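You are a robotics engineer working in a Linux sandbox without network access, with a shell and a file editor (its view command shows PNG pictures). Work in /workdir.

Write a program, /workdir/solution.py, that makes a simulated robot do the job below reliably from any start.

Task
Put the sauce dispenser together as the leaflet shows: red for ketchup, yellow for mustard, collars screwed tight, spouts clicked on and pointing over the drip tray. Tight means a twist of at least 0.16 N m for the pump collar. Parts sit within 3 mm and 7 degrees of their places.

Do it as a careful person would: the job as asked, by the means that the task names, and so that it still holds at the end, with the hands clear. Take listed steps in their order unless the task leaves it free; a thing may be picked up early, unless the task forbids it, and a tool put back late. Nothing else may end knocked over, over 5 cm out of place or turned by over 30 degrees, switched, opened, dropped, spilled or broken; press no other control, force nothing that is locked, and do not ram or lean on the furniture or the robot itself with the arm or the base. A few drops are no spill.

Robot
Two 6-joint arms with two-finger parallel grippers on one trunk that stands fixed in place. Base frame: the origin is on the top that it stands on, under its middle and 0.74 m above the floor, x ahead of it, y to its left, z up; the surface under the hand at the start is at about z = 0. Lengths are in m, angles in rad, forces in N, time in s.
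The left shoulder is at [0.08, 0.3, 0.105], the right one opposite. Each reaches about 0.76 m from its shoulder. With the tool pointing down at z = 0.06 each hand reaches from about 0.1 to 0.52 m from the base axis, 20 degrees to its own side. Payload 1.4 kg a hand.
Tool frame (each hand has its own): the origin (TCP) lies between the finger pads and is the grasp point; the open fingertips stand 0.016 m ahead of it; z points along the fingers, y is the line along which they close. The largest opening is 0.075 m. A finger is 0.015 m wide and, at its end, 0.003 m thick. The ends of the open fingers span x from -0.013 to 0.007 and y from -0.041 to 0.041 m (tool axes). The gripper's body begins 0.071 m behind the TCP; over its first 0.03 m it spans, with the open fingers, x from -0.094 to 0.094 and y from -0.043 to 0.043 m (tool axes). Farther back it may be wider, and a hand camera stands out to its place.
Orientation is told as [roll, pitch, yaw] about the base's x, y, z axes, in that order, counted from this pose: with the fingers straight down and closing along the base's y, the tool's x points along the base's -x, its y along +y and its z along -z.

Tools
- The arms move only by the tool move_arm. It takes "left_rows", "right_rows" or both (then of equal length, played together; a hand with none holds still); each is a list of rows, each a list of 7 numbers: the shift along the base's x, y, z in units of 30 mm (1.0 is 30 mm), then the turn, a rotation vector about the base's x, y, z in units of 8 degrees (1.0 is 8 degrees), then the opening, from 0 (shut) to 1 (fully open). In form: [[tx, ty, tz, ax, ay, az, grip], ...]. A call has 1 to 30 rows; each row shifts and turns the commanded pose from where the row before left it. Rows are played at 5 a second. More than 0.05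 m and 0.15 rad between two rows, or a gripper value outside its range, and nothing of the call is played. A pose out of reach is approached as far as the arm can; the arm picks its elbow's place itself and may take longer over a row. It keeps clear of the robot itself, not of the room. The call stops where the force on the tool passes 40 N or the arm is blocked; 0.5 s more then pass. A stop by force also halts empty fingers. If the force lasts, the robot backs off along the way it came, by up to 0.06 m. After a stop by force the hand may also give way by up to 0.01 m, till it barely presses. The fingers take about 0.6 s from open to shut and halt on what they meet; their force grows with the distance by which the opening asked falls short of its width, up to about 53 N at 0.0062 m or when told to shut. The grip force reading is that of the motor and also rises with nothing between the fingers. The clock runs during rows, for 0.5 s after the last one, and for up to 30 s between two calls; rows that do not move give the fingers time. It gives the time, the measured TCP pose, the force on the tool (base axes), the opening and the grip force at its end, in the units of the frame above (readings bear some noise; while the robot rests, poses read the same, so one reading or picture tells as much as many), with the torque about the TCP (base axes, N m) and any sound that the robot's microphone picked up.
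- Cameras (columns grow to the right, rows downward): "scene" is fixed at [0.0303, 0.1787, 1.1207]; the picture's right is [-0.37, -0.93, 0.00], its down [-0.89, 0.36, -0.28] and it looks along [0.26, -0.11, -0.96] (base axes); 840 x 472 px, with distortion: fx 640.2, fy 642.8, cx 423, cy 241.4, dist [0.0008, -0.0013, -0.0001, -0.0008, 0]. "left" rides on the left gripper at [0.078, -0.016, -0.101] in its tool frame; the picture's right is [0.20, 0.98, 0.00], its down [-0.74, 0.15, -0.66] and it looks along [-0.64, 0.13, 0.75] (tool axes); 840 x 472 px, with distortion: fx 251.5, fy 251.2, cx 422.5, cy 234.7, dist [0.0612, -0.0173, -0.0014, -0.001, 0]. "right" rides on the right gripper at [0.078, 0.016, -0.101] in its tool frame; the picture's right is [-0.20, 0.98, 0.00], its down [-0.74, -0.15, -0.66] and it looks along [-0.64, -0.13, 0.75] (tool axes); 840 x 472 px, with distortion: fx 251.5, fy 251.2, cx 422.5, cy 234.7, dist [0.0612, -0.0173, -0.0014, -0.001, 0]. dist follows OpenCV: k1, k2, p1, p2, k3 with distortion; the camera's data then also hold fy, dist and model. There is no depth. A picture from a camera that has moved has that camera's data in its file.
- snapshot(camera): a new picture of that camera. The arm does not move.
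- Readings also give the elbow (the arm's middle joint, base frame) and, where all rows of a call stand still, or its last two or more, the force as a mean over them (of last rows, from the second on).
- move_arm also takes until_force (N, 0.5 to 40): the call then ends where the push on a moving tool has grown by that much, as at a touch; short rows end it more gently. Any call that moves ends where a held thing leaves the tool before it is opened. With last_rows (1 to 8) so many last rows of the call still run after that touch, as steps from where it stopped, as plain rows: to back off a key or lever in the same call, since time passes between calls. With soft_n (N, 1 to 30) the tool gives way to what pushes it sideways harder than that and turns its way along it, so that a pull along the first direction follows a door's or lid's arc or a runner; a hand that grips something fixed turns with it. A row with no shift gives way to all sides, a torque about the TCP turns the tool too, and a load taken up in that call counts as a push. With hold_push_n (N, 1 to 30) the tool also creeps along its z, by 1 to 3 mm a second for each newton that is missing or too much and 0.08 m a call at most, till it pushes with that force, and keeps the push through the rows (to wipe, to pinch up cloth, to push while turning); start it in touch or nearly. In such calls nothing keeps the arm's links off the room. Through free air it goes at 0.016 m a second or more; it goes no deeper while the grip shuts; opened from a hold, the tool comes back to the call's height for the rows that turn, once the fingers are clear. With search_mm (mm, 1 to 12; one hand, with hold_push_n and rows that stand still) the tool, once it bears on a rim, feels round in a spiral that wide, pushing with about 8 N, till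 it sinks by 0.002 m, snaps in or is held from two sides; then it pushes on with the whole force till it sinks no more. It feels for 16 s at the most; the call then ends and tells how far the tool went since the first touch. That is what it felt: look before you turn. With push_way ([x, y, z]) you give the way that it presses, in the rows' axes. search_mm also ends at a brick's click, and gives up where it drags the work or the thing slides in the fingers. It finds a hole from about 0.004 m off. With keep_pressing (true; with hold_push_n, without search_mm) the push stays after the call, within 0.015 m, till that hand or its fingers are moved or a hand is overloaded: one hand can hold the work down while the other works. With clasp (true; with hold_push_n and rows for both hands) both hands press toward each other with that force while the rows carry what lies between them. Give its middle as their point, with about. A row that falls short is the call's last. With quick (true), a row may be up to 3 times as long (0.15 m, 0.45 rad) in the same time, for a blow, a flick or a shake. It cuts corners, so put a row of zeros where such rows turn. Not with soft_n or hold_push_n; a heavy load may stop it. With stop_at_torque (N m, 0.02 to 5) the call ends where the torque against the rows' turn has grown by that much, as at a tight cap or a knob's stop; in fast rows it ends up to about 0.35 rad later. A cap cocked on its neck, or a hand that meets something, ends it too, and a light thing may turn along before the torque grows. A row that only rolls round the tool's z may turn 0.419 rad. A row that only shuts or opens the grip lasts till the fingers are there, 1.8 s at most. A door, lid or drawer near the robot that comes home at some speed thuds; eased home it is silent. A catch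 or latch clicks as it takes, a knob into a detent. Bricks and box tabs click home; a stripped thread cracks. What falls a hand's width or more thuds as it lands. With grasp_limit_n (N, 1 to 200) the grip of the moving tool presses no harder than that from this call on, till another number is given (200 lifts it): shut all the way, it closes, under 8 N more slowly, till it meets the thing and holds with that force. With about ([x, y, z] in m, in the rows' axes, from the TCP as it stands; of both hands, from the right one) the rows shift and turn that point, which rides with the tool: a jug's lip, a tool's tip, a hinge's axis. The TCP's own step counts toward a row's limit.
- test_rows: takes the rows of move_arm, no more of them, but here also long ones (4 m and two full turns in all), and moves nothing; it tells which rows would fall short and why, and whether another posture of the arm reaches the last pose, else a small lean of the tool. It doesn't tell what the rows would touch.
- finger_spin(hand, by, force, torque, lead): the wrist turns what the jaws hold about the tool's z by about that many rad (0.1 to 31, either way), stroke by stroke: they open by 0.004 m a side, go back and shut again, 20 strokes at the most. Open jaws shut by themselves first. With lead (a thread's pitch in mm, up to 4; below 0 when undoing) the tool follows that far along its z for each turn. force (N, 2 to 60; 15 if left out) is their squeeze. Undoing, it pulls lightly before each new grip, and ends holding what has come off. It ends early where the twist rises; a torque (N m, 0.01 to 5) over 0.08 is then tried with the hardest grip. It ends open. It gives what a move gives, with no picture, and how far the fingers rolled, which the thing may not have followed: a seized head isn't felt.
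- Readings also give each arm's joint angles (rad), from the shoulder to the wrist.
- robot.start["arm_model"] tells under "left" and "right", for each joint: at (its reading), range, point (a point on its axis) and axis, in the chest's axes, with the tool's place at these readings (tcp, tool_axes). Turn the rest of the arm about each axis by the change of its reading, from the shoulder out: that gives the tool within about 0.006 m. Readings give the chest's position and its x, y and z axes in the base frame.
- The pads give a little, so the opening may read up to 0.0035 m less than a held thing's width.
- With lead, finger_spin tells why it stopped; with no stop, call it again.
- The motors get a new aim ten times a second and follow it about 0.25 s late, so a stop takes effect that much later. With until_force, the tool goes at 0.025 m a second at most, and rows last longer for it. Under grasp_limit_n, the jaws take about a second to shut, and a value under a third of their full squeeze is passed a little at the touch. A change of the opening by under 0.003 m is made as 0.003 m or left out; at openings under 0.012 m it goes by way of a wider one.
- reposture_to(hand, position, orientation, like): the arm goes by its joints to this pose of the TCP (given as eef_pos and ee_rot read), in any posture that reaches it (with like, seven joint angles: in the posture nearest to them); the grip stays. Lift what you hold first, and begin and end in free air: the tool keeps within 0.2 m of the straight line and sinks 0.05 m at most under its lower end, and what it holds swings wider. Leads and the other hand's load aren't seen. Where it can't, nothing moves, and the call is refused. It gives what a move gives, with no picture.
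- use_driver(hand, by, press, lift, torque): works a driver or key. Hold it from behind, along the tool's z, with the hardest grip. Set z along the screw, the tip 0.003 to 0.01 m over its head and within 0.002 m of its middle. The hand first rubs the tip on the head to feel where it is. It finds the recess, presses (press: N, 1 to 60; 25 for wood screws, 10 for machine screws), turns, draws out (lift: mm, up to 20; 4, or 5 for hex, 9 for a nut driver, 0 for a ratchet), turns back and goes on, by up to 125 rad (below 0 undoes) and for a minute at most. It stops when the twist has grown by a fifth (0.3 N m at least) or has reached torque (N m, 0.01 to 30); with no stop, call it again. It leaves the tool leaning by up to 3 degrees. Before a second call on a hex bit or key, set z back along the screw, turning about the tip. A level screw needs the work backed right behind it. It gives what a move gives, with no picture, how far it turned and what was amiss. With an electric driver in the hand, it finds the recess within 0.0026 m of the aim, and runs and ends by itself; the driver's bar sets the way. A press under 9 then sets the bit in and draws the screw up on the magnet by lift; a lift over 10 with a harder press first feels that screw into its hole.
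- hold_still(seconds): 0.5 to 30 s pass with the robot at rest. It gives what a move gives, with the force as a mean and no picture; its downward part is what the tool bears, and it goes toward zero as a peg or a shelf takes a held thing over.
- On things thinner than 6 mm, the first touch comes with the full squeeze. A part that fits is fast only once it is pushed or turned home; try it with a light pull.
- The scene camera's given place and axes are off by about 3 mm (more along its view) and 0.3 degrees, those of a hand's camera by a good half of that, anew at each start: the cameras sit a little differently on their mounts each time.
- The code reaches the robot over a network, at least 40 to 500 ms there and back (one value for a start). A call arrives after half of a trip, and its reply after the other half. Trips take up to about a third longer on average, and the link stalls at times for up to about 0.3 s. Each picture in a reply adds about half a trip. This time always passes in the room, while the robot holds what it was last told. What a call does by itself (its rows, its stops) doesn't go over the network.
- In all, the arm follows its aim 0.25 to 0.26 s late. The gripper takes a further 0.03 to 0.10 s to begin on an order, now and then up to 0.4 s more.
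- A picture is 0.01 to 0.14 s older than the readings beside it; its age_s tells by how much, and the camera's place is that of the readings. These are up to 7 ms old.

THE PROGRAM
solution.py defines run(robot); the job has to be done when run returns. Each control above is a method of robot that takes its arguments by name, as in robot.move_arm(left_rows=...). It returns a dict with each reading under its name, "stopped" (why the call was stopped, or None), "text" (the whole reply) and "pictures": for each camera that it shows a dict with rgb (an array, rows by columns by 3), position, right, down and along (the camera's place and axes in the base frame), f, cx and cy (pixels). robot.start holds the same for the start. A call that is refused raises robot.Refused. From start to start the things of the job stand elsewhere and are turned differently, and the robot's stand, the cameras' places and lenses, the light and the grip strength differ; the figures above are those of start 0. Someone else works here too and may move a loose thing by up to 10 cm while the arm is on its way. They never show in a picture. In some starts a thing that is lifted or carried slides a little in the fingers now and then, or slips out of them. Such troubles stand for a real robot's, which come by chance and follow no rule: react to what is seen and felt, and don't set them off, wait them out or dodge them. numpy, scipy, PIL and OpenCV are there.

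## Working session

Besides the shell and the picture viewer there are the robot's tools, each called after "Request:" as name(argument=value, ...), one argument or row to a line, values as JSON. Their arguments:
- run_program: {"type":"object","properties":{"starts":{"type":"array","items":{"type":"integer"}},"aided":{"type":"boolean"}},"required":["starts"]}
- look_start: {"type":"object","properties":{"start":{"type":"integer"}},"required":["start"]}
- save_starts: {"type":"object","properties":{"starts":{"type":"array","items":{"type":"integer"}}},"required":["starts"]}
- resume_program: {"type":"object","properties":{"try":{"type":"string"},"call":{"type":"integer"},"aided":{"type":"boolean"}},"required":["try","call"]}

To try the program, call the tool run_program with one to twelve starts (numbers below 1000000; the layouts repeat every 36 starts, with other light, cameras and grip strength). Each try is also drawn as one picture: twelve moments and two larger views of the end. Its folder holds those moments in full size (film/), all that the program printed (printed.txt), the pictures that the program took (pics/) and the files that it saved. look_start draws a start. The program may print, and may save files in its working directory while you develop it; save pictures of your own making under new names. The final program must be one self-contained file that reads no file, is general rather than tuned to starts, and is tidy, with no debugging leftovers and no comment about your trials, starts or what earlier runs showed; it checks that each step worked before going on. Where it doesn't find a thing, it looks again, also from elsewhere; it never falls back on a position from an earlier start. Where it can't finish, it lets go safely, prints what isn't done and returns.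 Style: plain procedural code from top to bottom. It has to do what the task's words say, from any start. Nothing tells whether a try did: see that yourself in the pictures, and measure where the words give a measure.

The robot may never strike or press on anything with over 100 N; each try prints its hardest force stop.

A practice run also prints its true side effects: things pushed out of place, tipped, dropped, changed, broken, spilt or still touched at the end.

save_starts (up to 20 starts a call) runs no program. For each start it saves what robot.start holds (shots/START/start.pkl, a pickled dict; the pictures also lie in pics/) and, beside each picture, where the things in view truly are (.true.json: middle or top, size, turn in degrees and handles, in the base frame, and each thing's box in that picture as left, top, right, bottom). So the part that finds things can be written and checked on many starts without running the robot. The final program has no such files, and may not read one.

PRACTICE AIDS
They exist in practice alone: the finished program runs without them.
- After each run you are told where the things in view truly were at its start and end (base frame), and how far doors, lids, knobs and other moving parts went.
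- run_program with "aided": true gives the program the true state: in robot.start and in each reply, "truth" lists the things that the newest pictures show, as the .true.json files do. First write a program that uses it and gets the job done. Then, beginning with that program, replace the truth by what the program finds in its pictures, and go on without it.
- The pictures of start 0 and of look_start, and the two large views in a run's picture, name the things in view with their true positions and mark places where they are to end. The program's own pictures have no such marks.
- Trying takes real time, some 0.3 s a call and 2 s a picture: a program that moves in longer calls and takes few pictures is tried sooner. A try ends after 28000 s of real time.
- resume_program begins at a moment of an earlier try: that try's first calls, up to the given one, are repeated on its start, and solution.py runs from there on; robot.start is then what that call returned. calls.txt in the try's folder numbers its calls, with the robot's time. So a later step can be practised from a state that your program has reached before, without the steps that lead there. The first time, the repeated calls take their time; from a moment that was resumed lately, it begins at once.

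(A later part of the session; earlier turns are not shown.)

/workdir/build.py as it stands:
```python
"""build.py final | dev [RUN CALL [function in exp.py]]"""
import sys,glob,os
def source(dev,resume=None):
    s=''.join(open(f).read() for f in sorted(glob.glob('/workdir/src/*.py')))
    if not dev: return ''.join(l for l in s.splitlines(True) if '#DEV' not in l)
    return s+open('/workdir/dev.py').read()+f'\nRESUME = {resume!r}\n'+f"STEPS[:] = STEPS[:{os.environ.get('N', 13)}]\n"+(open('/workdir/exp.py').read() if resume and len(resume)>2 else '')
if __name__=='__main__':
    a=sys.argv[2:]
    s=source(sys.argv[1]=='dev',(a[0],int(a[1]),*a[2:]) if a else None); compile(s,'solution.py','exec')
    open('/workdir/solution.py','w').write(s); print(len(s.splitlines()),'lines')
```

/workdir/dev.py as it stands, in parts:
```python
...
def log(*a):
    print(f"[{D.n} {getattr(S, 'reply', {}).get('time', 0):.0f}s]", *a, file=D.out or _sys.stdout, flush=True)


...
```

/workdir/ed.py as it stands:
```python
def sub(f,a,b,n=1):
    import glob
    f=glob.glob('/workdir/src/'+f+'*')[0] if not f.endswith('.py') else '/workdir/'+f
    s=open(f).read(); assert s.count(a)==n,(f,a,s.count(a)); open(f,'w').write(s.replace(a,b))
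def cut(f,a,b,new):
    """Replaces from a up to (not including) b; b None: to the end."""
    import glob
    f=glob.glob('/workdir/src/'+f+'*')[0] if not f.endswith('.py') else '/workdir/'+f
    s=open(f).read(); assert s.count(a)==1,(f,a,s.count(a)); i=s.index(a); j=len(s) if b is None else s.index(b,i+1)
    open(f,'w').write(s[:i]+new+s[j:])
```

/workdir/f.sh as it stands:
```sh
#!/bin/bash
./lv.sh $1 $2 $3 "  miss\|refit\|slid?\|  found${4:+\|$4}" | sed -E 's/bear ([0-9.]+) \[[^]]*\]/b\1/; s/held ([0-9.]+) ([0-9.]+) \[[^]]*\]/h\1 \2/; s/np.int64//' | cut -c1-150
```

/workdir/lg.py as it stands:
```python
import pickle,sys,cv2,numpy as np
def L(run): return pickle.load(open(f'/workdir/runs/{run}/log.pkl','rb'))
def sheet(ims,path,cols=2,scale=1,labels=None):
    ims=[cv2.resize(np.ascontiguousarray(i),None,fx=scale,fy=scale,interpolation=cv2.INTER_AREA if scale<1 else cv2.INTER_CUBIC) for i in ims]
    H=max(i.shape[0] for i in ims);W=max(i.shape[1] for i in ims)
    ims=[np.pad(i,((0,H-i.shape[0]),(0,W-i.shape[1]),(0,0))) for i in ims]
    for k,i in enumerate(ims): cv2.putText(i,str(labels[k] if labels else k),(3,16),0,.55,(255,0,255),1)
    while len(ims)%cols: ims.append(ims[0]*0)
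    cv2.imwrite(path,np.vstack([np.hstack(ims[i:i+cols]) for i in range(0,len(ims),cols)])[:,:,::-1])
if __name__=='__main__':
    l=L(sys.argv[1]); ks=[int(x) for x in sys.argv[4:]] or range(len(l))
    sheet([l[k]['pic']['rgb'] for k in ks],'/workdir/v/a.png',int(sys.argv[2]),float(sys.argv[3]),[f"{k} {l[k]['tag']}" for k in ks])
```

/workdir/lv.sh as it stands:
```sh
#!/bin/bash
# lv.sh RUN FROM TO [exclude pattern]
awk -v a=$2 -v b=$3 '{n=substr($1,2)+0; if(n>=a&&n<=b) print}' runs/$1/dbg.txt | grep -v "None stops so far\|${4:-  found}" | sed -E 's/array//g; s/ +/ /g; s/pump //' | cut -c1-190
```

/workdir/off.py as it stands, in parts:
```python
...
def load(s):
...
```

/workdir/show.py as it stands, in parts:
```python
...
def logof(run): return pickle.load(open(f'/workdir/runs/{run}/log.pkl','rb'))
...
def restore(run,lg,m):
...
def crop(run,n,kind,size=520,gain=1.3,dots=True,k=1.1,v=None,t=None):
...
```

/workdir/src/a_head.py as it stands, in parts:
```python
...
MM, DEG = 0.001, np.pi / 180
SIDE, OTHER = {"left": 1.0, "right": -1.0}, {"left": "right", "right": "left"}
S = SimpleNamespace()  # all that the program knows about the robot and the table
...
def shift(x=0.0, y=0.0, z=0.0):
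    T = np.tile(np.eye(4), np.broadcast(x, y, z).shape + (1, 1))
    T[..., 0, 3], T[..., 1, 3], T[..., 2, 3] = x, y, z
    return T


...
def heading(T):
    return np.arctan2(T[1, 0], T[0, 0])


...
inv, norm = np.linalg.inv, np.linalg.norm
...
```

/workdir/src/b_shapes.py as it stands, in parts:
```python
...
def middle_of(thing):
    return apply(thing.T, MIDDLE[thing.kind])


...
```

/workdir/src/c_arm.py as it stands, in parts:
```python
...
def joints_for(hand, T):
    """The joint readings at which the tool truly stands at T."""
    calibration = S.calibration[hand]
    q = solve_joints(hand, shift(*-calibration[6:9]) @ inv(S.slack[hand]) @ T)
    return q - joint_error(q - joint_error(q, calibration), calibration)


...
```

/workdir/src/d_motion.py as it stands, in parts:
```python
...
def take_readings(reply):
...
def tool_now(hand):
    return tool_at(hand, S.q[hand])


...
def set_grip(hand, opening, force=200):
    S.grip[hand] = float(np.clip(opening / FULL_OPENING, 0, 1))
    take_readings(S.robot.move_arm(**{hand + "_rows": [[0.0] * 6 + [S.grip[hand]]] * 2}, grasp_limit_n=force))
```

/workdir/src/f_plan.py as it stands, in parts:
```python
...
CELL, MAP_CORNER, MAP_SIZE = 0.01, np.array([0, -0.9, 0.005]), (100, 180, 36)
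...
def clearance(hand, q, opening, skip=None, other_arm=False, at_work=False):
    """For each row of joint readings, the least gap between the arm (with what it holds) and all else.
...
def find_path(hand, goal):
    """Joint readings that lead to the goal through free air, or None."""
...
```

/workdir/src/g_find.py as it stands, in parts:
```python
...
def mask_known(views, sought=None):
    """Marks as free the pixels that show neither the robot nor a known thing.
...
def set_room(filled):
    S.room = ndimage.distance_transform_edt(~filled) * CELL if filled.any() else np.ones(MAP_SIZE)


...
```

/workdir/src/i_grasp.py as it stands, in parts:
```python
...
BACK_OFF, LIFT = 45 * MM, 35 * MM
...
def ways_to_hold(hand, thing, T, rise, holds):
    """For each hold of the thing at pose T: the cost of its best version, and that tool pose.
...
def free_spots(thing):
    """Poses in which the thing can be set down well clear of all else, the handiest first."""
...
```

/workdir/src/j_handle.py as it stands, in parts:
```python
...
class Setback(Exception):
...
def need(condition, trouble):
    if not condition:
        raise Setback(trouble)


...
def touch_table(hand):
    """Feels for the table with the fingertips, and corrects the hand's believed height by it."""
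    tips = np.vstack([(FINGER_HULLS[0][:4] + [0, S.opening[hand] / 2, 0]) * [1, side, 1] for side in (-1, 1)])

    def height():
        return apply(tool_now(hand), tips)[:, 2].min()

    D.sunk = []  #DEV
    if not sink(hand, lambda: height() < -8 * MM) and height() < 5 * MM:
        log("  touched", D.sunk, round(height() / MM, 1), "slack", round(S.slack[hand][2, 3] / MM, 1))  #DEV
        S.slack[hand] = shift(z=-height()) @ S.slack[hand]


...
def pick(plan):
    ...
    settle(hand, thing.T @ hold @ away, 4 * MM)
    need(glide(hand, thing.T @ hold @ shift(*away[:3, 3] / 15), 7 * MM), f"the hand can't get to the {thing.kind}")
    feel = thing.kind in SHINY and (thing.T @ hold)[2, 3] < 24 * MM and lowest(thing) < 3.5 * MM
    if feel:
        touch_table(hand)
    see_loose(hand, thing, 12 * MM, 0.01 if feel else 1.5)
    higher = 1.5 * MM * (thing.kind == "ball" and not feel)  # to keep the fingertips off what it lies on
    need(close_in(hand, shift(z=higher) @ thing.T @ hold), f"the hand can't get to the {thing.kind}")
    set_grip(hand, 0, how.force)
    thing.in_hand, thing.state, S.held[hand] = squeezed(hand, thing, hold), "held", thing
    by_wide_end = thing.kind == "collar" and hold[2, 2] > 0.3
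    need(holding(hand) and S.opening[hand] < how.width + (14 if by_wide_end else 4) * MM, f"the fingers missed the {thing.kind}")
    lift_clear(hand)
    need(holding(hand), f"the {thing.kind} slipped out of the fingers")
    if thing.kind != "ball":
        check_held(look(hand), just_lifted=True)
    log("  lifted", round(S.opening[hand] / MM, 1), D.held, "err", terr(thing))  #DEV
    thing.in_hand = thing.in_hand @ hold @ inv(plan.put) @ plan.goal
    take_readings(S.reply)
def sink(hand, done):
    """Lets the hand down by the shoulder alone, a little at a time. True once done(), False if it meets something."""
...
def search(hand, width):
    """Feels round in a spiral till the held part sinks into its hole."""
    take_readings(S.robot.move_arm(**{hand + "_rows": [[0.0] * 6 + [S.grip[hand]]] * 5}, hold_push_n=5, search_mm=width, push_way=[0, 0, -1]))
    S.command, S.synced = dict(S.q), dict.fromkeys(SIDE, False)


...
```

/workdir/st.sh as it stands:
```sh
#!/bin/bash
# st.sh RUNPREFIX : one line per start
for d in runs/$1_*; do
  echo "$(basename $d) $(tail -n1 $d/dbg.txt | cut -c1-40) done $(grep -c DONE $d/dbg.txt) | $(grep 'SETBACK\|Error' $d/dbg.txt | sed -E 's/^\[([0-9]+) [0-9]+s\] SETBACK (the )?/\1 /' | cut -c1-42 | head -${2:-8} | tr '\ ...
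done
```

Request:
run_program(
  starts=[88,43,56,58,60,61,62,63,64],
  aided=true,
)

```text
start 88: the program ran to its end; ended at 1318 s after 829 calls; force stops 0; side effects: none; picture: runs/040_start88/film.png
truly, at the start (base frame, m): sauce dispenser middle [0.376, 0.042, 0.052], turned -89.0 degrees; drip tray middle [0.645, 0.323, 0.011], turned -165.0 degrees; pump barrel middle [0.177, 0.091, 0.049], turned -10.0 degrees; valve ball middle [0.534, 0.08, 0.01], turned -78.0 degrees; pump spring middle [0.428, -0.152, 0.02], turned -8.0 degrees; pump plunger middle [0.475, -0.357, 0.04], turned 74.0 degrees; pump barrel middle [0.408, -0.244, 0.049], turned 0.0 degrees; valve ball middle [0.564, -0.208, 0.01], turned -180.0 degrees; pump spring middle [0.505, -0.001, 0.02], turned -80.0 degrees; pump plunger middle [0.35, 0.249, 0.04], turned -152.0 degrees; pump collar middle [0.401, 0.382, 0.02], turned -167.0 degrees; pump spout middle [0.271, 0.281, 0.015], turned 23.0 degrees; pump collar middle [0.191, -0.029, 0.02], turned -10.0 degrees; pump spout middle [0.269, -0.246, 0.015], turned 4.0 degrees; ball rest middle [0.48, -0.26, 0.007], turned -90.0 degrees; leaflet middle [0.707, -0.02, 0.133], turned -95.0 degrees
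truly, at the end (base frame, m): sauce dispenser middle [0.376, 0.042, 0.052], turned -89.0 degrees; drip tray middle [0.324, 0.039, 0.015], turned 91.0 degrees; pump plunger middle [0.406, 0.102, 0.135], turned 127.0 degrees; pump plunger middle [0.409, -0.018, 0.135], turned 178.0 degrees; pump collar middle [0.409, -0.018, 0.112], turned 149.0 degrees; pump spout middle [0.371, 0.101, 0.178], turned -88.0 degrees; pump collar middle [0.407, 0.102, 0.112], turned 26.0 degrees; pump spout middle [0.374, -0.017, 0.178], turned -91.0 degrees
Setback: the tray slipped out of the fingers
The dispenser is put together.

start 43: the program ran to its end; ended at 1680 s after 1070 calls; force stops 0; side effects: none; picture: runs/040_start43/film.png
truly, at the start (base frame, m): sauce dispenser middle [0.333, 0.298, 0.052], turned 9.0 degrees; drip tray middle [0.779, 0.31, 0.011], turned -37.0 degrees; pump barrel middle [0.614, 0.352, 0.049], turned -150.0 degrees; pump spring middle [0.46, 0.172, 0.02], turned -87.0 degrees; pump plunger middle [0.554, 0.076, 0.04], turned -136.0 degrees; pump barrel middle [0.232, -0.246, 0.049], turned -28.0 degrees; valve ball middle [0.438, -0.054, 0.01], turned -57.0 degrees; pump plunger middle [0.559, 0.191, 0.04], turned 92.0 degrees; pump collar middle [0.631, 0.502, 0.02], turned 103.0 degrees; pump spout middle [0.437, 0.512, 0.015], turned -148.0 degrees; pump collar middle [0.469, 0.017, 0.02], turned 129.0 degrees; pump spout middle [0.149, -0.038, 0.015], turned -39.0 degrees; yellow mustard refill middle [0.233, -0.516, 0.13], turned -130.0 degrees; leaflet middle [0.671, -0.021, 0.133], turned -138.0 degrees
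truly, at the end (base frame, m): sauce dispenser middle [0.333, 0.298, 0.052], turned 9.0 degrees; drip tray middle [0.342, 0.25, 0.015], turned 9.0 degrees; pump plunger middle [0.269, 0.32, 0.135], turned -80.0 degrees; pump plunger middle [0.387, 0.339, 0.135], turned 106.0 degrees; pump collar middle [0.387, 0.339, 0.112], turned 106.0 degrees; pump spout middle [0.274, 0.286, 0.178], turned 9.0 degrees; pump collar middle [0.268, 0.32, 0.112], turned 176.0 degrees; pump spout middle [0.392, 0.304, 0.178], turned 8.0 degrees; yellow mustard refill middle [0.233, -0.516, 0.13], turned -130.0 degrees; ball rest middle [0.297, -0.099, 0.007], turned -135.0 degrees
Setback: no free way for the arm
Setback: no room to set the tray down
Setback: no free way for the arm
Setback: the spout slipped out of the fingers
The dispenser is put together.

start 56: the program ran to its end; ended at 1428 s after 833 calls; force stops 0; side effects: none; picture: runs/040_start56/film.png
truly, at the start (base frame, m): sauce dispenser middle [0.375, 0.164, 0.052], turned -89.0 degrees; drip tray middle [0.206, 0.326, 0.011], turned -63.0 degrees; pump barrel middle [0.277, 0.545, 0.049], turned -167.0 degrees; valve ball middle [0.486, -0.112, 0.024], turned 86.0 degrees; pump spring middle [0.303, 0.349, 0.02], turned -92.0 degrees; pump plunger middle [0.552, -0.067, 0.04], turned 111.0 degrees; pump barrel middle [0.47, -0.244, 0.049], turned -100.0 degrees; valve ball middle [0.543, -0.257, 0.01], turned 0.0 degrees; pump spring middle [0.577, 0.104, 0.02], turned 88.0 degrees; pump plunger middle [0.506, 0.255, 0.04], turned 19.0 degrees; pump collar middle [0.53, 0.176, 0.02], turned -54.0 degrees; pump spout middle [0.206, 0.136, 0.015], turned -63.0 degrees; pump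 collar middle [0.284, -0.176, 0.02], turned 177.0 degrees; pump spout middle [0.217, -0.032, 0.015], turned -4.0 degrees; ball rest middle [0.453, -0.081, 0.007], turned -69.0 degrees; leaflet middle [0.721, 0.143, 0.133], turned -89.0 degrees
truly, at the end (base frame, m): sauce dispenser middle [0.375, 0.164, 0.052], turned -90.0 degrees; drip tray middle [0.322, 0.162, 0.015], turned 91.0 degrees; pump plunger middle [0.406, 0.224, 0.135], turned 129.0 degrees; pump plunger middle [0.407, 0.105, 0.135], turned 13.0 degrees; pump collar middle [0.407, 0.104, 0.112], turned -19.0 degrees; pump spout middle [0.371, 0.224, 0.178], turned -89.0 degrees; pump collar middle [0.406, 0.224, 0.112], turned -131.0 degrees; pump spout middle [0.372, 0.106, 0.178], turned -92.0 degrees
The dispenser is put together.

start 58: the program ran to its end; ended at 1637 s after 910 calls; force stops 0; side effects: none; picture: runs/040_start58/film.png
truly, at the start (base frame, m): sauce dispenser middle [0.269, -0.067, 0.052], turned 159.0 degrees; drip tray middle [0.627, 0.194, 0.011], turned 5.0 degrees; pump barrel middle [0.453, -0.196, 0.049], turned 94.0 degrees; valve ball middle [0.556, -0.053, 0.01], turned 133.0 degrees; pump spring middle [0.261, 0.086, 0.02], turned 66.0 degrees; pump plunger middle [0.584, -0.357, 0.04], turned -97.0 degrees; pump barrel middle [0.483, -0.046, 0.049], turned 125.0 degrees; valve ball middle [0.505, -0.433, 0.01], turned 76.0 degrees; pump spring middle [0.31, -0.389, 0.02], turned -109.0 degrees; pump plunger middle [0.398, 0.395, 0.04], turned 15.0 degrees; pump collar middle [0.459, 0.057, 0.02], turned -10.0 degrees; pump spout middle [0.434, 0.251, 0.015], turned -94.0 degrees; pump collar middle [0.331, -0.248, 0.02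], turned -66.0 degrees; pump spout middle [0.239, -0.275, 0.015], turned 5.0 degrees; ball rest middle [0.48, -0.36, 0.007], turned -90.0 degrees; leaflet middle [0.721, -0.083, 0.133], turned -90.0 degrees
truly, at the end (base frame, m): sauce dispenser middle [0.269, -0.067, 0.052], turned 159.0 degrees; drip tray middle [0.289, -0.018, 0.015], turned -21.0 degrees; pump plunger middle [0.314, -0.117, 0.135], turned -44.0 degrees; pump plunger middle [0.201, -0.075, 0.135], turned -77.0 degrees; pump collar middle [0.201, -0.075, 0.112], turned 11.0 degrees; pump spout middle [0.326, -0.084, 0.178], turned 160.0 degrees; pump collar middle [0.313, -0.118, 0.112], turned -70.0 degrees; pump spout middle [0.214, -0.042, 0.178], turned 159.0 degrees
Setback: the tray has been moved
The dispenser is put together.

start 60: the program ran to its end; ended at 1521 s after 872 calls; force stops 0; side effects: none; picture: runs/040_start60/film.png
truly, at the start (base frame, m): sauce dispenser middle [0.289, 0.114, 0.052], turned -117.0 degrees; drip tray middle [0.525, 0.34, 0.011], turned -102.0 degrees; pump barrel middle [0.434, 0.304, 0.049], turned -69.0 degrees; valve ball middle [0.553, 0.128, 0.01], turned -35.0 degrees; pump spring middle [0.356, 0.568, 0.02], turned 94.0 degrees; pump plunger middle [0.385, -0.141, 0.04], turned 65.0 degrees; pump barrel middle [0.312, -0.087, 0.049], turned -150.0 degrees; valve ball middle [0.513, -0.07, 0.01], turned -97.0 degrees; pump spring middle [0.579, -0.018, 0.02], turned -149.0 degrees; pump plunger middle [0.334, 0.289, 0.04], turned -28.0 degrees; pump collar middle [0.424, 0.456, 0.02], turned -155.0 degrees; pump collar middle [0.59, -0.178, 0.02], turned -67.0 degrees; pump spout middle [0.475, 0.073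, 0.015], turned 163.0 degrees; ball rest middle [0.48, -0.16, 0.007], turned -90.0 degrees; leaflet middle [0.713, 0.171, 0.133], turned -91.0 degrees; yellow mustard refill middle [0.73, -0.5, 0.13], turned -85.0 degrees
truly, at the end (base frame, m): sauce dispenser middle [0.289, 0.114, 0.052], turned -117.0 degrees; drip tray middle [0.243, 0.137, 0.015], turned -118.0 degrees; pump plunger middle [0.345, 0.152, 0.135], turned 79.0 degrees; pump plunger middle [0.289, 0.046, 0.135], turned -64.0 degrees; pump collar middle [0.345, 0.152, 0.112], turned 157.0 degrees; pump spout middle [0.314, 0.168, 0.178], turned -117.0 degrees; pump collar middle [0.29, 0.046, 0.112], turned -22.0 degrees; pump spout middle [0.258, 0.063, 0.178], turned -118.0 degrees
The dispenser is put together.

start 61: the program ran to its end; ended at 1574 s after 908 calls; force stops 0; side effects: sw ball0 on the floor; picture: runs/040_start61/film.png
truly, at the start (base frame, m): sauce dispenser middle [0.416, 0.121, 0.052], turned -135.0 degrees; drip tray middle [0.784, 0.19, 0.011], turned 162.0 degrees; pump barrel middle [0.604, 0.207, 0.049], turned -75.0 degrees; valve ball middle [0.247, -0.09, 0.01], turned -141.0 degrees; pump spring middle [0.395, 0.295, 0.02], turned 122.0 degrees; pump plunger middle [0.332, -0.07, 0.04], turned -131.0 degrees; pump barrel middle [0.184, -0.03, 0.049], turned -99.0 degrees; valve ball middle [0.379, -0.24, 0.01], turned 52.0 degrees; pump spring middle [0.174, -0.146, 0.02], turned -86.0 degrees; pump plunger middle [0.426, 0.434, 0.04], turned 14.0 degrees; pump collar middle [0.615, 0.411, 0.02], turned -2.0 degrees; pump spout middle [0.561, 0.033, 0.015], turned -129.0 degrees; pump collar middle [0.307, -0.276, 0.02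], turned 23.0 degrees; pump spout middle [0.502, -0.011, 0.015], turned 54.0 degrees; ball rest middle [0.297, -0.17, 0.007], turned -135.0 degrees; leaflet middle [0.666, -0.126, 0.133], turned -134.0 degrees
truly, at the end (base frame, m): sauce dispenser middle [0.416, 0.121, 0.052], turned -135.0 degrees; drip tray middle [0.38, 0.159, 0.015], turned -135.0 degrees; pump barrel middle [0.396, 0.058, 0.078], turned -109.0 degrees; valve ball middle [0.081, 0.619, -0.73], turned -141.0 degrees; pump spring middle [0.395, 0.295, 0.02], turned 122.0 degrees; pump plunger middle [0.332, -0.07, 0.04], turned -131.0 degrees; pump barrel middle [0.48, 0.141, 0.078], turned -44.0 degrees; pump spring middle [0.174, -0.146, 0.02], turned -86.0 degrees; pump plunger middle [0.426, 0.434, 0.04], turned 14.0 degrees; pump collar middle [0.615, 0.411, 0.02], turned -2.0 degrees; pump spout middle [0.561, 0.033, 0.015], turned -129.0 degrees; pump collar middle [0.307, -0.276, 0.02], turned 23.0 degrees; pump spout middle [0.502, -0.011, 0.015], turned 54.0 degrees; yellow mustard refill middle [0.233, -0.587, 0.13], turned -130.0 degrees; ball rest middle [0.297, -0.17, 0.007], turned -135.0 degrees
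Setback: the barrel slipped out of the fingers
Setback: the barrel slipped out of the fingers
Setback: the ball slipped out of the fingers
Setback: the ball is nowhere to be seen
Setback: the ball is nowhere to be seen
Setback: the ball is nowhere to be seen
Setback: the ball is nowhere to be seen
Setback: the ball is nowhere to be seen
Setback: the ball is nowhere to be seen
Setback: the ball is nowhere to be seen
Setback: the ball is nowhere to be seen
Not done: ball (yellow), spring (red), spring (yellow), plunger (red), plunger (yellow), collar (red), collar (yellow), spout (red), spout (yellow)

start 62: the program ran to its end; ended at 1563 s after 847 calls; force stops 0; side effects: none; picture: runs/040_start62/film.png
truly, at the start (base frame, m): sauce dispenser middle [0.305, 0.136, 0.052], turned 18.0 degrees; drip tray middle [0.521, 0.453, 0.011], turned 103.0 degrees; pump barrel middle [0.449, 0.301, 0.049], turned 176.0 degrees; valve ball middle [0.583, -0.121, 0.01], turned 41.0 degrees; pump spring middle [0.313, 0.472, 0.02], turned -22.0 degrees; pump plunger middle [0.197, -0.141, 0.04], turned -70.0 degrees; pump barrel middle [0.509, -0.004, 0.049], turned -1.0 degrees; valve ball middle [0.492, -0.083, 0.01], turned 43.0 degrees; pump spring middle [0.36, -0.113, 0.02], turned -8.0 degrees; pump plunger middle [0.556, 0.189, 0.04], turned -86.0 degrees; pump collar middle [0.367, 0.57, 0.02], turned -38.0 degrees; pump spout middle [0.302, 0.37, 0.015], turned 172.0 degrees; pump collar middle [0.311, -0.284, 0.02], turned 176.0 degrees; pump spout middle [0.181, -0.078, 0.015], turned -75.0 degrees; ball rest middle [0.48, -0.16, 0.007], turned -90.0 degrees; leaflet middle [0.711, 0.14, 0.133], turned -87.0 degrees
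truly, at the end (base frame, m): sauce dispenser middle [0.305, 0.136, 0.052], turned 18.0 degrees; drip tray middle [0.323, 0.088, 0.015], turned -162.0 degrees; pump plunger middle [0.239, 0.147, 0.135], turned -36.0 degrees; pump plunger middle [0.352, 0.185, 0.135], turned -105.0 degrees; pump collar middle [0.239, 0.147, 0.112], turned -126.0 degrees; pump spout middle [0.249, 0.113, 0.178], turned 18.0 degrees; pump collar middle [0.352, 0.185, 0.112], turned -140.0 degrees; pump spout middle [0.363, 0.151, 0.178], turned 17.0 degrees
The dispenser is put together.

start 63: the program ran to its end; ended at 1704 s after 1089 calls; force stops 0; side effects: none; picture: runs/040_start63/film.png
truly, at the start (base frame, m): sauce dispenser middle [0.447, 0.107, 0.052], turned -9.0 degrees; drip tray middle [0.545, 0.516, 0.011], turned 55.0 degrees; pump barrel middle [0.194, 0.092, 0.049], turned 137.0 degrees; valve ball middle [0.558, -0.231, 0.01], turned -155.0 degrees; pump spring middle [0.361, -0.05, 0.02], turned -18.0 degrees; pump plunger middle [0.407, -0.103, 0.04], turned 25.0 degrees; pump barrel middle [0.302, -0.19, 0.049], turned -19.0 degrees; valve ball middle [0.321, -0.25, 0.01], turned 97.0 degrees; pump spring middle [0.276, 0.058, 0.02], turned -100.0 degrees; pump plunger middle [0.343, 0.298, 0.04], turned 172.0 degrees; pump collar middle [0.397, 0.48, 0.02], turned 13.0 degrees; pump spout middle [0.265, 0.463, 0.015], turned -57.0 degrees; pump collar middle [0.393, -0.29, 0.02], turned 58.0 degrees; pump spout middle [0.251, -0.071, 0.015], turned 119.0 degrees; ball rest middle [0.48, -0.16, 0.007], turned -90.0 degrees; leaflet middle [0.72, 0.124, 0.133], turned -89.0 degrees
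truly, at the end (base frame, m): sauce dispenser middle [0.447, 0.107, 0.052], turned -9.0 degrees; drip tray middle [0.44, 0.056, 0.015], turned -9.0 degrees; pump plunger middle [0.393, 0.148, 0.135], turned 48.0 degrees; pump collar middle [0.393, 0.148, 0.112], turned -46.0 degrees; pump spout middle [0.388, 0.114, 0.178], turned -9.0 degrees; pump collar middle [0.511, 0.129, 0.112], turned 118.0 degrees; pump spout middle [0.506, 0.094, 0.178], turned -8.0 degrees
The dispenser is put together.

start 64: the program ran to its end; ended at 1427 s after 1015 calls; force stops 0; side effects: none; picture: runs/040_start64/film.png
truly, at the start (base frame, m): sauce dispenser middle [0.433, -0.003, 0.052], turned -156.0 degrees; drip tray middle [0.361, 0.354, 0.011], turned -7.0 degrees; pump barrel middle [0.527, 0.468, 0.049], turned 154.0 degrees; valve ball middle [0.235, -0.02, 0.01], turned 62.0 degrees; pump spring middle [0.37, 0.153, 0.02], turned -135.0 degrees; pump plunger middle [0.42, -0.364, 0.04], turned -81.0 degrees; pump barrel middle [0.568, -0.274, 0.049], turned 178.0 degrees; valve ball middle [0.343, -0.283, 0.01], turned -96.0 degrees; pump spring middle [0.397, -0.2, 0.02], turned 158.0 degrees; pump plunger middle [0.515, 0.25, 0.04], turned -156.0 degrees; pump collar middle [0.54, 0.385, 0.02], turned -75.0 degrees; pump spout middle [0.116, 0.134, 0.015], turned 114.0 degrees; pump collar middle [0.299, -0.206, 0.02], turned 132.0 degrees; pump spout middle [0.25, 0.066, 0.015], turned -175.0 degrees; ball rest middle [0.48, -0.26, 0.007], turned -90.0 degrees; leaflet middle [0.721, 0.007, 0.133], turned -90.0 degrees
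truly, at the end (base frame, m): sauce dispenser middle [0.433, -0.003, 0.052], turned -156.0 degrees; drip tray middle [0.414, 0.046, 0.015], turned 24.0 degrees; pump plunger middle [0.501, -0.007, 0.135], turned -33.0 degrees; pump plunger middle [0.391, -0.055, 0.135], turned 173.0 degrees; pump collar middle [0.501, -0.008, 0.112], turned -122.0 degrees; pump spout middle [0.486, 0.025, 0.178], turned -156.0 degrees; pump collar middle [0.391, -0.056, 0.112], turned 172.0 degrees; pump spout middle [0.377, -0.023, 0.178], turned -157.0 degrees
Setback: the spout jams
The dispenser is put together.
```

```bash
cd /workdir; ./st.sh 040; grep -n "ball" runs/040_start61/dbg.txt | head -30 | cut -c1-220; ./f.sh 040_start43 70 200 "  slid" | head -40
```

```text
040_start43 [1070 1680s] cpu 144 rss 426 done 13 | 117 no free way for the arm;118 no room to set the tray down;152 no free way for the arm;985 spout slipped out of the fingers;
040_start56 [833 1427s] cpu 95 rss 444 done 13 | 
040_start58 [910 1636s] cpu 104 rss 443 done 13 | 75 tray has been moved;
040_start60 [872 1520s] cpu 105 rss 445 done 13 | 
040_start61 [908 1574s] cpu 230 rss 433 done 4 | 164 barrel slipped out of the fingers;243 barrel slipped out of the fingers;326 ball slipped out of the fingers;486 ball is nowhere to be seen;546 ball is nowhere to be seen;606 ball is nowhere to be seen;666 ball is nowhere to be seen;726 ball is nowhere to be seen;
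040_start62 [847 1562s] cpu 104 rss 437 done 13 | 
040_start63 [1089 1703s] cpu 112 rss 443 done 13 | 
040_start64 [1015 1427s] cpu 98 rss 443 done 13 | 901 spout jams;
040_start88 [829 1318s] cpu 90 rss 454 done 13 | 84 tray slipped out of the fingers;
15:[14 20s]   found ball None [1.34 1.33] [ 0.383 -0.24 ] err [ 4.   0.  -0.5]
16:[14 20s]   found ball None [1.33] [ 0.25 -0.09] err [ 3.   0.  -0.5]
33:[33 58s]   found ball None [1.34 1.34] [ 0.38 -0.24] err [ 1.   0.  -0.5]
34:[33 58s]   found ball None [1.36 1.36] [ 0.248 -0.089] err [ 1.   1.  -0.5]
40:[67 136s]   found ball None [1.3 1.3] [ 0.379 -0.24 ] err [ 0.   0.  -0.5]
41:[67 136s]   found ball None [1.37 1.37] [ 0.248 -0.089] err [ 1.   1.  -0.5]
118:[300 461s] PICK ball left 1.53 tilt 12 24 at [ 0.248 -0.089] to [0.482 0.141 0.133] 
119:[303 468s]   loose ball 0.4 0.41 [-1.389 -3.916  0.   ] err [-0.4 -2.9 -0.5]
120:[311 477s]   loose ball 0.62 0.64 [-0.391 -4.582  0.   ] err [-0.8 -7.5 -0.5]
124:[326 494s] SETBACK the ball slipped out of the fingers
127:[388 609s] PICK ball right 1.99 tilt 24 48 at [ 0.379 -0.24 ] to [0.482 0.141 0.133] 
128:[392 618s]   loose ball 0.72 0.45 [-0.609  0.004  0.   ] err [-0.6  0.  -0.5]
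130:[400 626s]   loose ball 0.65 0.55 [1.783 1.138 0.   ] err [ 1.2  1.1 -0.5]
135:[427 660s] DONE ball red
136:[486 766s] SETBACK the ball is nowhere to be seen
137:[546 878s] SETBACK the ball is nowhere to be seen
138:[606 992s] SETBACK the ball is nowhere to be seen
139:[666 1105s] SETBACK the ball is nowhere to be seen
140:[726 1218s] SETBACK the ball is nowhere to be seen
141:[786 1332s] SETBACK the ball is nowhere to be seen
142:[846 1447s] SETBACK the ball is nowhere to be seen
143:[906 1562s] SETBACK the ball is nowhere to be seen
[72 166s] loose barrel 0.58 0.85 [-1.099 -1.079 0. ] err [ 2.4 -0.5 -0.5]
[75 170s] loose barrel 0.56 0.86 [-0.526 -1.666 0. ] err [ 1.9 -2.1 -0.5]
[83 178s] lifted 34.6 h0.83 0.89 err [ 2.1 -1.5 -0.4]
[94 196s] set down [106.4, 104.1, 104.0, 104.0] [0.24 0.121 0.004]
[97 199s] PICK tray left 11.48 tilt 54 54 at [0.781 0.309] to [ 0.16 -0.2 0. ] 
[100 208s] loose tray 0.53 0.7 [-11.835 -0.575 0. ] err [-9.5 -1.3 1.3 1.7]
[108 218s] loose tray 0.47 0.82 [ 0.96 -0.95 -0. ] err [-8.5 -2.3 1.2 2.8]
[117 227s] lifted 1.9 h0.67 0.73 err [-5.6 1.8 1.4 -0.3]
[117 227s] SETBACK no free way for the arm
[118 229s] SETBACK no room to set the tray down
[139 262s] PICK tray left 8.61 tilt 51 51 at [0.774 0.308] to [ 0.16 -0.2 0. ] 
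[143 270s] loose tray 0.56 0.72 [-4.21 -2.683 -0. ] err [-5.2 -2.8 1.2 1.3]
[147 274s] loose tray 0.49 0.82 [-1.327 -0.055 0. ] err [-6.5 -2.8 1.3 2.9]
[152 280s] lifted 1.9 h0.46 0.75 err [-4.5 -0.7 1.9 -0.3]
[152 280s] SETBACK no free way for the arm
[166 312s] set down [33.3, 32.5, 30.9, 29.3] [ 0.402 -0.206 0.007]
[187 346s] PICK tray left 2.68 tilt 30 30 at [ 0.405 -0.201] to [0.344 0.248 0.005] 
[193 362s] loose tray 0.58 0.8 [ 0.651 -0.112 0. ] err [ 3.3 -3.8 1.3 0.9]
[196 365s] loose tray 0.53 0.69 [-1.164 1.1 0. ] err [ 2.2 -2.7 1.3 1.5]
```

```bash
cd /workdir; ./lv.sh 040_start61 300 330; cat > t4.py <<'EOF'
from show import *
import sys
run,hand,a,b=sys.argv[1],sys.argv[2],int(sys.argv[3]),int(sys.argv[4])
lg=logof(run); m=[m for m in lg['views'] if m['n']<=b][-1]; v=restore(run,lg,m); S.held=dict.fromkeys(SIDE)
k=0
for c in lg['calls'][1:]:
    if not isinstance(c[2],dict): continue
    k+=1
    if a<=k<=b and 'left_ee_rot' in c[2]:
        take_readings(c[2]); print(k,c[0],len(c[1].get(hand+'_rows',[])),c[2]['time'],tool_now(hand)[:3,3],round(np.arccos(-tool_now(hand)[2,2])/DEG),c[2][hand+'_opening'],c[2][hand+'_grasp_force'],c[2][hand+'_force'])
EOF
python3 t4.py 040_start61 left 310 330
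```

```text
[300 461s] PICK ball left 1.53 tilt 12 24 at [ 0.248 -0.089] to [0.482 0.141 0.133] 
[303 468s] loose ball 0.4 0.41 [-1.389 -3.916 0. ] err [-0.4 -2.9 -0.5]
[311 477s] loose ball 0.62 0.64 [-0.391 -4.582 0. ] err [-0.8 -7.5 -0.5]
[318 484s] miss [-0.83 -5.439 -3.592]
[324 491s] miss [-0.307 1.727 -3.715]
[326 493s] NOTE move_arm stopped in row 3 (left hand): the held thing left the tool; the commanded pose is now the measured one stopped in row 3 (left hand): the held thing left the tool; th
[326 494s] SETBACK the ball slipped out of the fingers
[328 496s] NOTE reposture_to None heard: thud, thud
[329 496s] NOTE move_arm None heard: thud, thud
310 move_arm 1 476.7 [ 0.248 -0.089  0.022] 12 0.0415 0.1 [-0.3, 2.1, 1.6]
312 move_arm 2 478.0 [ 0.247 -0.09   0.022] 12 0.0415 0.0 [0.6, 2.6, 1.7]
313 move_arm 2 479.0 [ 0.247 -0.091  0.022] 12 0.0417 0.6 [-0.3, 0.0, 1.6]
314 move_arm 2 480.0 [ 0.247 -0.091  0.022] 12 0.0417 0.3 [-0.6, 1.4, 0.6]
315 reposture_to 0 480.9 [ 0.248 -0.09   0.023] 12 0.0415 0.0 [-0.2, -0.1, -0.3]
316 move_arm 2 481.9 [ 0.247 -0.091  0.022] 12 0.0417 0.7 [0.7, -0.5, 2.4]
317 move_arm 2 483.0 [ 0.247 -0.091  0.022] 12 0.0417 0.4 [0.6, 1.1, 2.0]
318 move_arm 2 484.1 [ 0.247 -0.091  0.023] 12 0.0417 0.3 [1.7, -1.5, 2.9]
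319 move_arm 4 485.5 [ 0.245 -0.096  0.039] 12 0.0415 0.0 [1.3, -1.5, 0.6]
320 move_arm 4 486.9 [ 0.246 -0.094  0.025] 12 0.0415 0.1 [-0.5, 0.6, 0.2]
321 move_arm 2 488.0 [ 0.246 -0.099  0.023] 13 0.0415 0.0 [0.9, -2.9, 1.7]
322 move_arm 2 489.0 [ 0.245 -0.099  0.023] 13 0.0415 0.0 [0.1, -0.1, 1.2]
323 reposture_to 0 489.8 [ 0.245 -0.099  0.023] 13 0.0415 0.1 [-0.1, 0.0, 0.2]
324 move_arm 2 490.9 [ 0.246 -0.098  0.023] 13 0.0415 0.0 [-0.6, 1.0, -0.4]
325 move_arm 2 493.1 [ 0.246 -0.098  0.023] 13 0.0168 22.7 [-0.4, 0.9, 0.4]
326 move_arm 5 494.4 [ 0.246 -0.096  0.054] 12 0.0 40.2 [0.6, -1.2, -2.8]
327 move_arm 2 495.7 [ 0.245 -0.096  0.054] 12 0.0411 0.0 [0.5, 0.7, -0.2]
328 reposture_to 0 496.5 [ 0.245 -0.096  0.054] 12 0.0411 0.0 [-0.2, -0.9, -0.6]
329 move_arm 6 498.3 [ 0.242 -0.086  0.094] 12 0.0411 0.1 [1.1, -2.0, -0.2]
```

```bash
cd /workdir; python3 - <<'EOF'
from show import *
run='040_start61'
ims=[];lab=[]
for n in (303,311,392,400):
    ims.append(crop(run,n,'ball',380,1.3,True,3.0)); lab.append(str(n))
lg=logof(run)
for n in (303,311,392,400):
    m=[m for m in lg['views'] if m['n']==n][-1]; v=restore(run,lg,m)
    t=min((t for t in S.things if t.kind=='ball'),key=lambda t:norm(middle_of(t)-tool_now(v.camera)[:3,3]))
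    mask_known([v],t); v.rgb=np.dstack([v.tone*255.]*3).astype(np.uint8)
    ims.append(crop(run,n,'ball',380,1,True,3.0,v,t)); lab.append(str(n))
sheet(ims,'v/a.png',4,1,lab)
EOF
```

```text
(no output)
```

View /workdir/v/a.png

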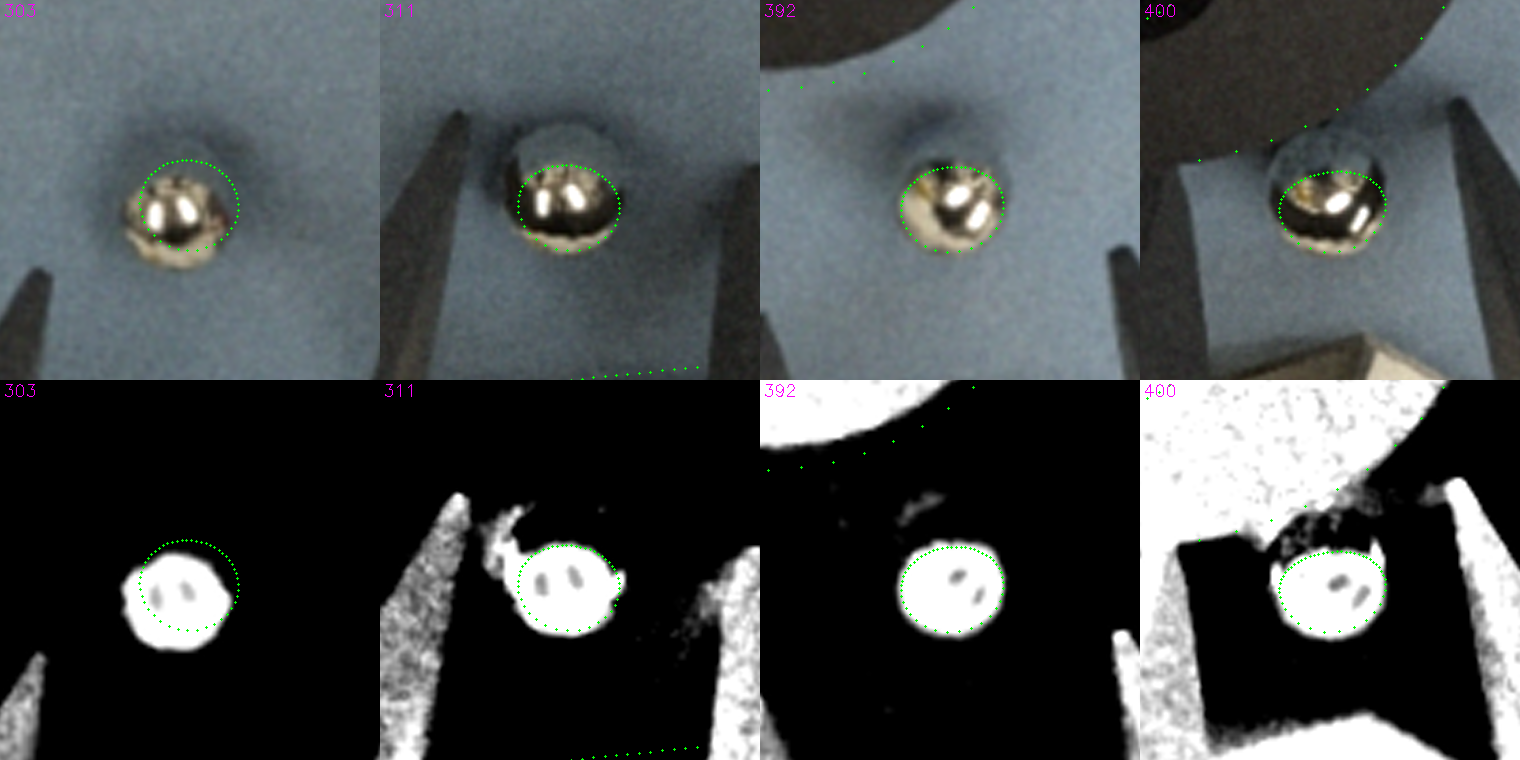

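```bash
cd /workdir; grep -h "touched" runs/03[3-7]_*/dbg.txt runs/040*/dbg.txt | sed -E 's/.*\] +([-0-9.]+) slack.*/\1/' | sort -n | tr '\n' ' '; echo; cat > t3.py <<'EOF'
import re,glob
for f in sorted(glob.glob('runs/03[3-7]_*/dbg.txt')+glob.glob('runs/040*/dbg.txt')):
    L=open(f).read().split('\n'); 
    for i,l in enumerate(L):
        if 'PICK ball' in l or 'PICK spring' in l and 'lying' in l:
            blk=[]
            for m in L[i+1:i+14]:
                if 'PICK' in m or 'DONE' in m: break
                blk.append(m)
            t=[re.search(r'\] ([-\d.]+) slack ([-\d.]+)',m).groups() for m in blk if 'touched' in m]
            e=[re.search(r'err \[(.*?)\]',m)[1].split()[:2] for m in blk if ' loose' in m and 'err [' in m]
            op=[re.search(r'lifted ([\d.]+)',m)[1] for m in blk if 'lifted' in m]
            ms=sum(' miss' in m for m in blk)
            sb=[m.split('SETBACK')[1][:30] for m in blk if 'SETBACK' in m]
            if not t or sb or ms>1 or (e and max(abs(float(x)) for x in e[-1])>4): print(f[5:16],l.split()[0],l.split()[3:5],l.split()[7],t,e,ms,op,sb)
EOF
python3 t3.py | cut -c1-200
```

```text
-6.6 -4.5 -4.2 -3.9 -3.6 -3.3 -3.2 -2.7 -2.3 -2.2 -2.2 -2.1 -2.1 -2.0 -1.9 -1.8 -1.7 -1.5 -1.4 -1.3 -1.3 -1.1 -1.1 -0.9 -0.8 -0.8 -0.5 -0.5 -0.5 -0.4 -0.4 -0.3 -0.2 -0.1 -0.1 -0.1 0.3 0.4 0.5 0.5 0.5 0.6 1.0 1.5 1.8 2.7 3.3 3.8 3.9 
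034_start20 [201 ['ball', 'left'] 36 [] [['-1.2', '0.'], ['-2.2', '-0.2']] 2 [] [' the fingers missed the ball']
034_start20 [300 ['ball', 'right'] 21 [('-4.5', '0.8')] [['-5.4', '-0.1'], ['-7.4', '-1.1']] 1 ['17.6'] []
034_start20 [413 ['ball', 'right'] 27 [] [['-4.4', '0.7'], ['-5.5', '1.3']] 1 ['17.4'] []
036_start37 [229 ['ball', 'right'] 24 [('-0.5', '1.2')] [['-1.', '4.5'], ['-2.4', '5.4']] 1 ['17.5'] []
036_start38 [306 ['ball', 'left'] 15 [] [['-0.9', '-0.4'], ['-1.8', '-1.2']] 1 ['17.7'] []
036_start39 [401 ['ball', 'left'] 12 [('0.6', '-0.6')] [['0.2', '-3.6'], ['-0.7', '-4.2']] 1 ['17.6'] []
036_start41 [238 ['ball', 'right'] 6 [('-1.8', '-0.1')] [['0.7', '2.8'], ['0.7', '4.3']] 1 ['17.5'] []
036_start41 [270 ['ball', 'left'] 39 [('-1.3', '1.0')] [['3.3', '4.4'], ['3.', '4.6']] 1 ['17.5'] []
036_start42 [208 ['ball', 'right'] 12 [('-3.2', '0.3')] [['-4.3', '-2.7'], ['-4.6', '-1.']] 1 ['17.7'] []
036_start42 [243 ['ball', 'right'] 12 [('-3.3', '0.3')] [['-4.8', '0.6'], ['-4.2', '-1.1']] 1 ['17.7'] []
036_start44 [204 ['ball', 'right'] 6 [('-0.3', '0.1')] [['-3.7', '0.2'], ['-5.5', '-0.4']] 1 ['17.5'] []
036_start44 [236 ['ball', 'right'] 15 [('-1.3', '0.3')] [['-4.7', '0.6'], ['-5.1', '1.']] 1 ['17.5'] []
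036_start76 [229 ['ball', 'right'] 18 [] [['-5.1', '1.4'], ['-6.2', '0.9']] 1 ['17.5'] []
037_start45 [379 ['ball', 'right'] 6 [('-0.1', '0.1')] [['-2.5', '0.3'], ['-4.6', '1.9']] 1 ['17.6'] []
037_start45 [413 ['ball', 'right'] 9 [('-0.8', '0.1')] [['-3.7', '0.7'], ['-4.2', '0.9']] 1 ['17.6'] []
037_start46 [224 ['ball', 'right'] 27 [('-0.4', '0.4')] [['-4.4', '1.9'], ['-4.5', '2.4']] 1 ['17.7'] []
037_start55 [203 ['ball', 'left'] 9 [('-0.5', '-0.4')] [['0.8', '-4.2'], ['1.1', '-4.9']] 1 ['17.4'] []
040_start43 [339 ['ball', 'left'] 18 [('3.8', '-0.3')] [['0.6', '-0.4'], ['-2.8', '-4.3']] 1 ['17.5'] []
040_start56 [190 ['ball', 'left'] 36 [] [['0.3', '-1.8'], ['0.5', '-2.2']] 1 ['17.5'] []
040_start56 [215 ['ball', 'right'] 21 [('-6.6', '0.1')] [['-13.5', '-1.3'], ['-12.1', '-0.4']] 1 ['17.7'] []
040_start61 [300 ['ball', 'left'] 12 [] [['-0.4', '-2.9'], ['-0.8', '-7.5']] 2 [] [' the ball slipped out of the f']
040_start62 [205 ['ball', 'right'] 12 [('-2.2', '-0.0')] [['-5.7', '-1.6'], ['-5.7', '-0.8']] 1 ['17.7'] []
040_start62 [238 ['ball', 'right'] 30 [('-1.7', '1.0')] [['-8.1', '-1.1'], ['-7.7', '-0.7']] 1 ['17.5'] []
040_start63 [217 ['ball', 'right'] 9 [('-0.9', '0.2')] [['-5.2', '1.1'], ['-5.2', '1.3']] 1 ['17.6'] []
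040_start63 [248 ['ball', 'right'] 18 [('-2.2', '0.5')] [['-5.9', '1.9'], ['-5.1', '1.']] 1 ['17.6'] []
040_start88 [260 ['ball', 'right'] 39 [('-1.1', '0.9')] [['-1.1', '-2.7'], ['-1.6', '-5.']] 1 ['17.5'] []
```

```bash
cd /workdir; cat > t3.py <<'EOF'
import pickle,glob,numpy as np
from show import *
out=[]
for d in sorted(glob.glob('runs/03[0-7]_*')+glob.glob('runs/040*')):
    try: lg=pickle.load(open(d+'/log.pkl','rb'))
    except Exception: continue
    cs=[c for c in lg['calls'][1:] if isinstance(c[2],dict)]
    for k,c in enumerate(cs[:-1]):
        if c[1].get('grasp_limit_n')==25:
            h='left' if 'left_rows' in c[1] else 'right'
            if c[2][h+'_opening']<0.025: out.append((round(c[2][h+'_opening']*1e3,1),c[2][h+'_grasp_force'],round(cs[k+1][2].get(h+'_opening',0)*1e3,1),d[5:],k+1))
out.sort(); print(len(out)); print(out[:10]); print(out[-3:]); print(np.percentile([o[0] for o in out],[10,25,50,75,90]))
EOF
python3 t3.py
```

```text
55
[(0.0, 16.2, 41.4, '034_start20', 17), (16.8, 22.7, 0.0, '040_start61', 325), (17.4, 22.6, 17.4, '037_start55', 248), (17.4, 22.8, 17.4, '037_start55', 218), (17.4, 23.5, 17.4, '040_start58', 262), (17.4, 23.8, 17.4, '034_start20', 227), (17.4, 24.0, 17.4, '040_start58', 291), (17.4, 25.9, 17.4, '037_start84', 295), (17.5, 20.7, 17.5, '037_start75', 277), (17.5, 20.9, 17.5, '036_start37', 244)]
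[(17.7, 22.4, 17.7, '036_start42', 260), (17.7, 23.2, 17.7, '040_start56', 236), (17.8, 21.4, 17.8, '036_start37', 214)]
[17.4 17.5 17.5 17.6 17.7]
```

```bash
cd /workdir; cat > e.py <<'EOF'
from ed import *
sub('j','''    if not sink(hand, lambda: height() < -8 * MM) and height() < 5 * MM:
''','''    if not sink(hand, lambda: height() < -10 * MM) and height() < 10 * MM:
''')
sub('j','''    set_grip(hand, 0, how.force)
    thing.in_hand''','''    set_grip(hand, 0, how.force)
    need(thing.kind != "ball" or S.opening[hand] > how.width - 1.9 * MM, "the fingers don't have the ball by its middle")
    thing.in_hand''')
EOF
python3 e.py; cat > t4.py <<'EOF'
from show import *
import show
def state_at(run,n):
    lg=logof(run); m=[m for m in lg['views'] if m['n']<=n][-1]; v=restore(run,lg,m)
    st=[p for p in lg['points'] if p[0]<=n][-1][2]; set_room(np.unpackbits(st['room']).reshape(MAP_SIZE)>0)
    for h in SIDE: S.held[h]=next((t for t in S.things if t.state=='held'),None) if m['held'][h] else None
    S.failed=[]
    return v,lg
if __name__=='__main__':
  for n in (117,152):
    v,lg=state_at('040_start43',n); hand='left'; t=S.held[hand]
    print(n,S.q, t.T[:3,3], clearance(hand,S.q[hand][None],S.opening[hand],other_arm=True))
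    for spot in list(free_spots(t))[:60]:
        c,tool=ways_to_hold(hand,t,spot,LIFT,inv(t.in_hand)[None])
        if np.isfinite(c[0]):
            q=joints_for(hand,shift(z=LIFT)@tool[0]); 
            print(spot[:2,3],round(heading(spot)/DEG),c.round(1),q.round(2),(clearance(hand,q[None],S.opening[hand],other_arm=True)/MM).round(),(clearance(hand,q[None],S.opening[hand])/MM).round(),find_path(hand,q) is not None)
EOF
python3 t4.py; ./lv.sh 040_start43 97 153 "  miss\|refit\|found"
```

```text
117 {'left': array([ 0.172,  1.004,  0.838,  0.506, -0.58 , -0.517]), 'right': array([-1.304, -0.751,  1.752,  1.194, -0.01 , -0.004])} [0.768 0.309 0.024] [0.024]
152 {'left': array([ 0.149,  1.013,  0.788,  0.574, -0.511, -0.502]), 'right': array([-1.307, -0.748,  1.753,  1.193, -0.004, -0.003])} [0.767 0.307 0.027] [0.028]
[ 0.2  -0.08] 45 [2.3] [-0.76  0.35  1.8   1.03 -0.87 -1.63] [27.] [27.] True
[ 0.32 -0.  ] 0 [2.5] [-1.35  0.23  1.97  0.66  0.9   1.2 ] [12.] [27.] True
[ 0.4 -0.2] 90 [2.] [-0.8   0.55  1.57  0.27 -0.55 -0.56] [37.] [37.] True
[ 0.4 -0.2] 135 [2.] [-1.12  0.49  1.71  0.05  0.29  0.2 ] [35.] [35.] True
[ 0.44 -0.28] 90 [2.3] [-0.85  0.93  0.93  0.51 -0.52 -0.51] [25.] [25.] True
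[ 0.44 -0.28] 135 [3.] [-1.11  0.84  1.11  0.29  0.29  0.2 ] [28.] [28.] True
[ 0.36 -0.36] 90 [2.4] [-1.05  1.02  0.77  0.5  -0.37 -0.35] [31.] [31.] True
[ 0.16 -0.2 ] 45 [2.2] [-1.04  0.51  1.57  0.74 -0.83 -1.19] [-19.] [-19.] False
[ 0.16 -0.2 ] 90 [1.8] [-1.34  0.12  2.21 -0.09 -0.15 -0.15] [-8.] [-8.] False
[97 199s] PICK tray left 11.48 tilt 54 54 at [0.781 0.309] to [ 0.16 -0.2 0. ] 
[100 208s] loose tray 0.53 0.7 [-11.835 -0.575 0. ] err [-9.5 -1.3 1.3 1.7]
[108 218s] loose tray 0.47 0.82 [ 0.96 -0.95 -0. ] err [-8.5 -2.3 1.2 2.8]
[117 227s] lifted 1.9 held 0.67 0.73 [-0.253 0.14 -0.506 0.331 -0.169 -0.028] err [-5.6 1.8 1.4 -0.3]
[117 227s] SETBACK no free way for the arm
[118 229s] SETBACK no room to set the tray down
[139 262s] PICK tray left 8.61 tilt 51 51 at [0.774 0.308] to [ 0.16 -0.2 0. ] 
[143 270s] loose tray 0.56 0.72 [-4.21 -2.683 -0. ] err [-5.2 -2.8 1.2 1.3]
[147 274s] loose tray 0.49 0.82 [-1.327 -0.055 0. ] err [-6.5 -2.8 1.3 2.9]
[152 280s] lifted 1.9 held 0.46 0.75 [-0.309 0.248 -0.505 0.3 1.034 0.028] err [-4.5 -0.7 1.9 -0.3]
[152 280s] SETBACK no free way for the arm
```

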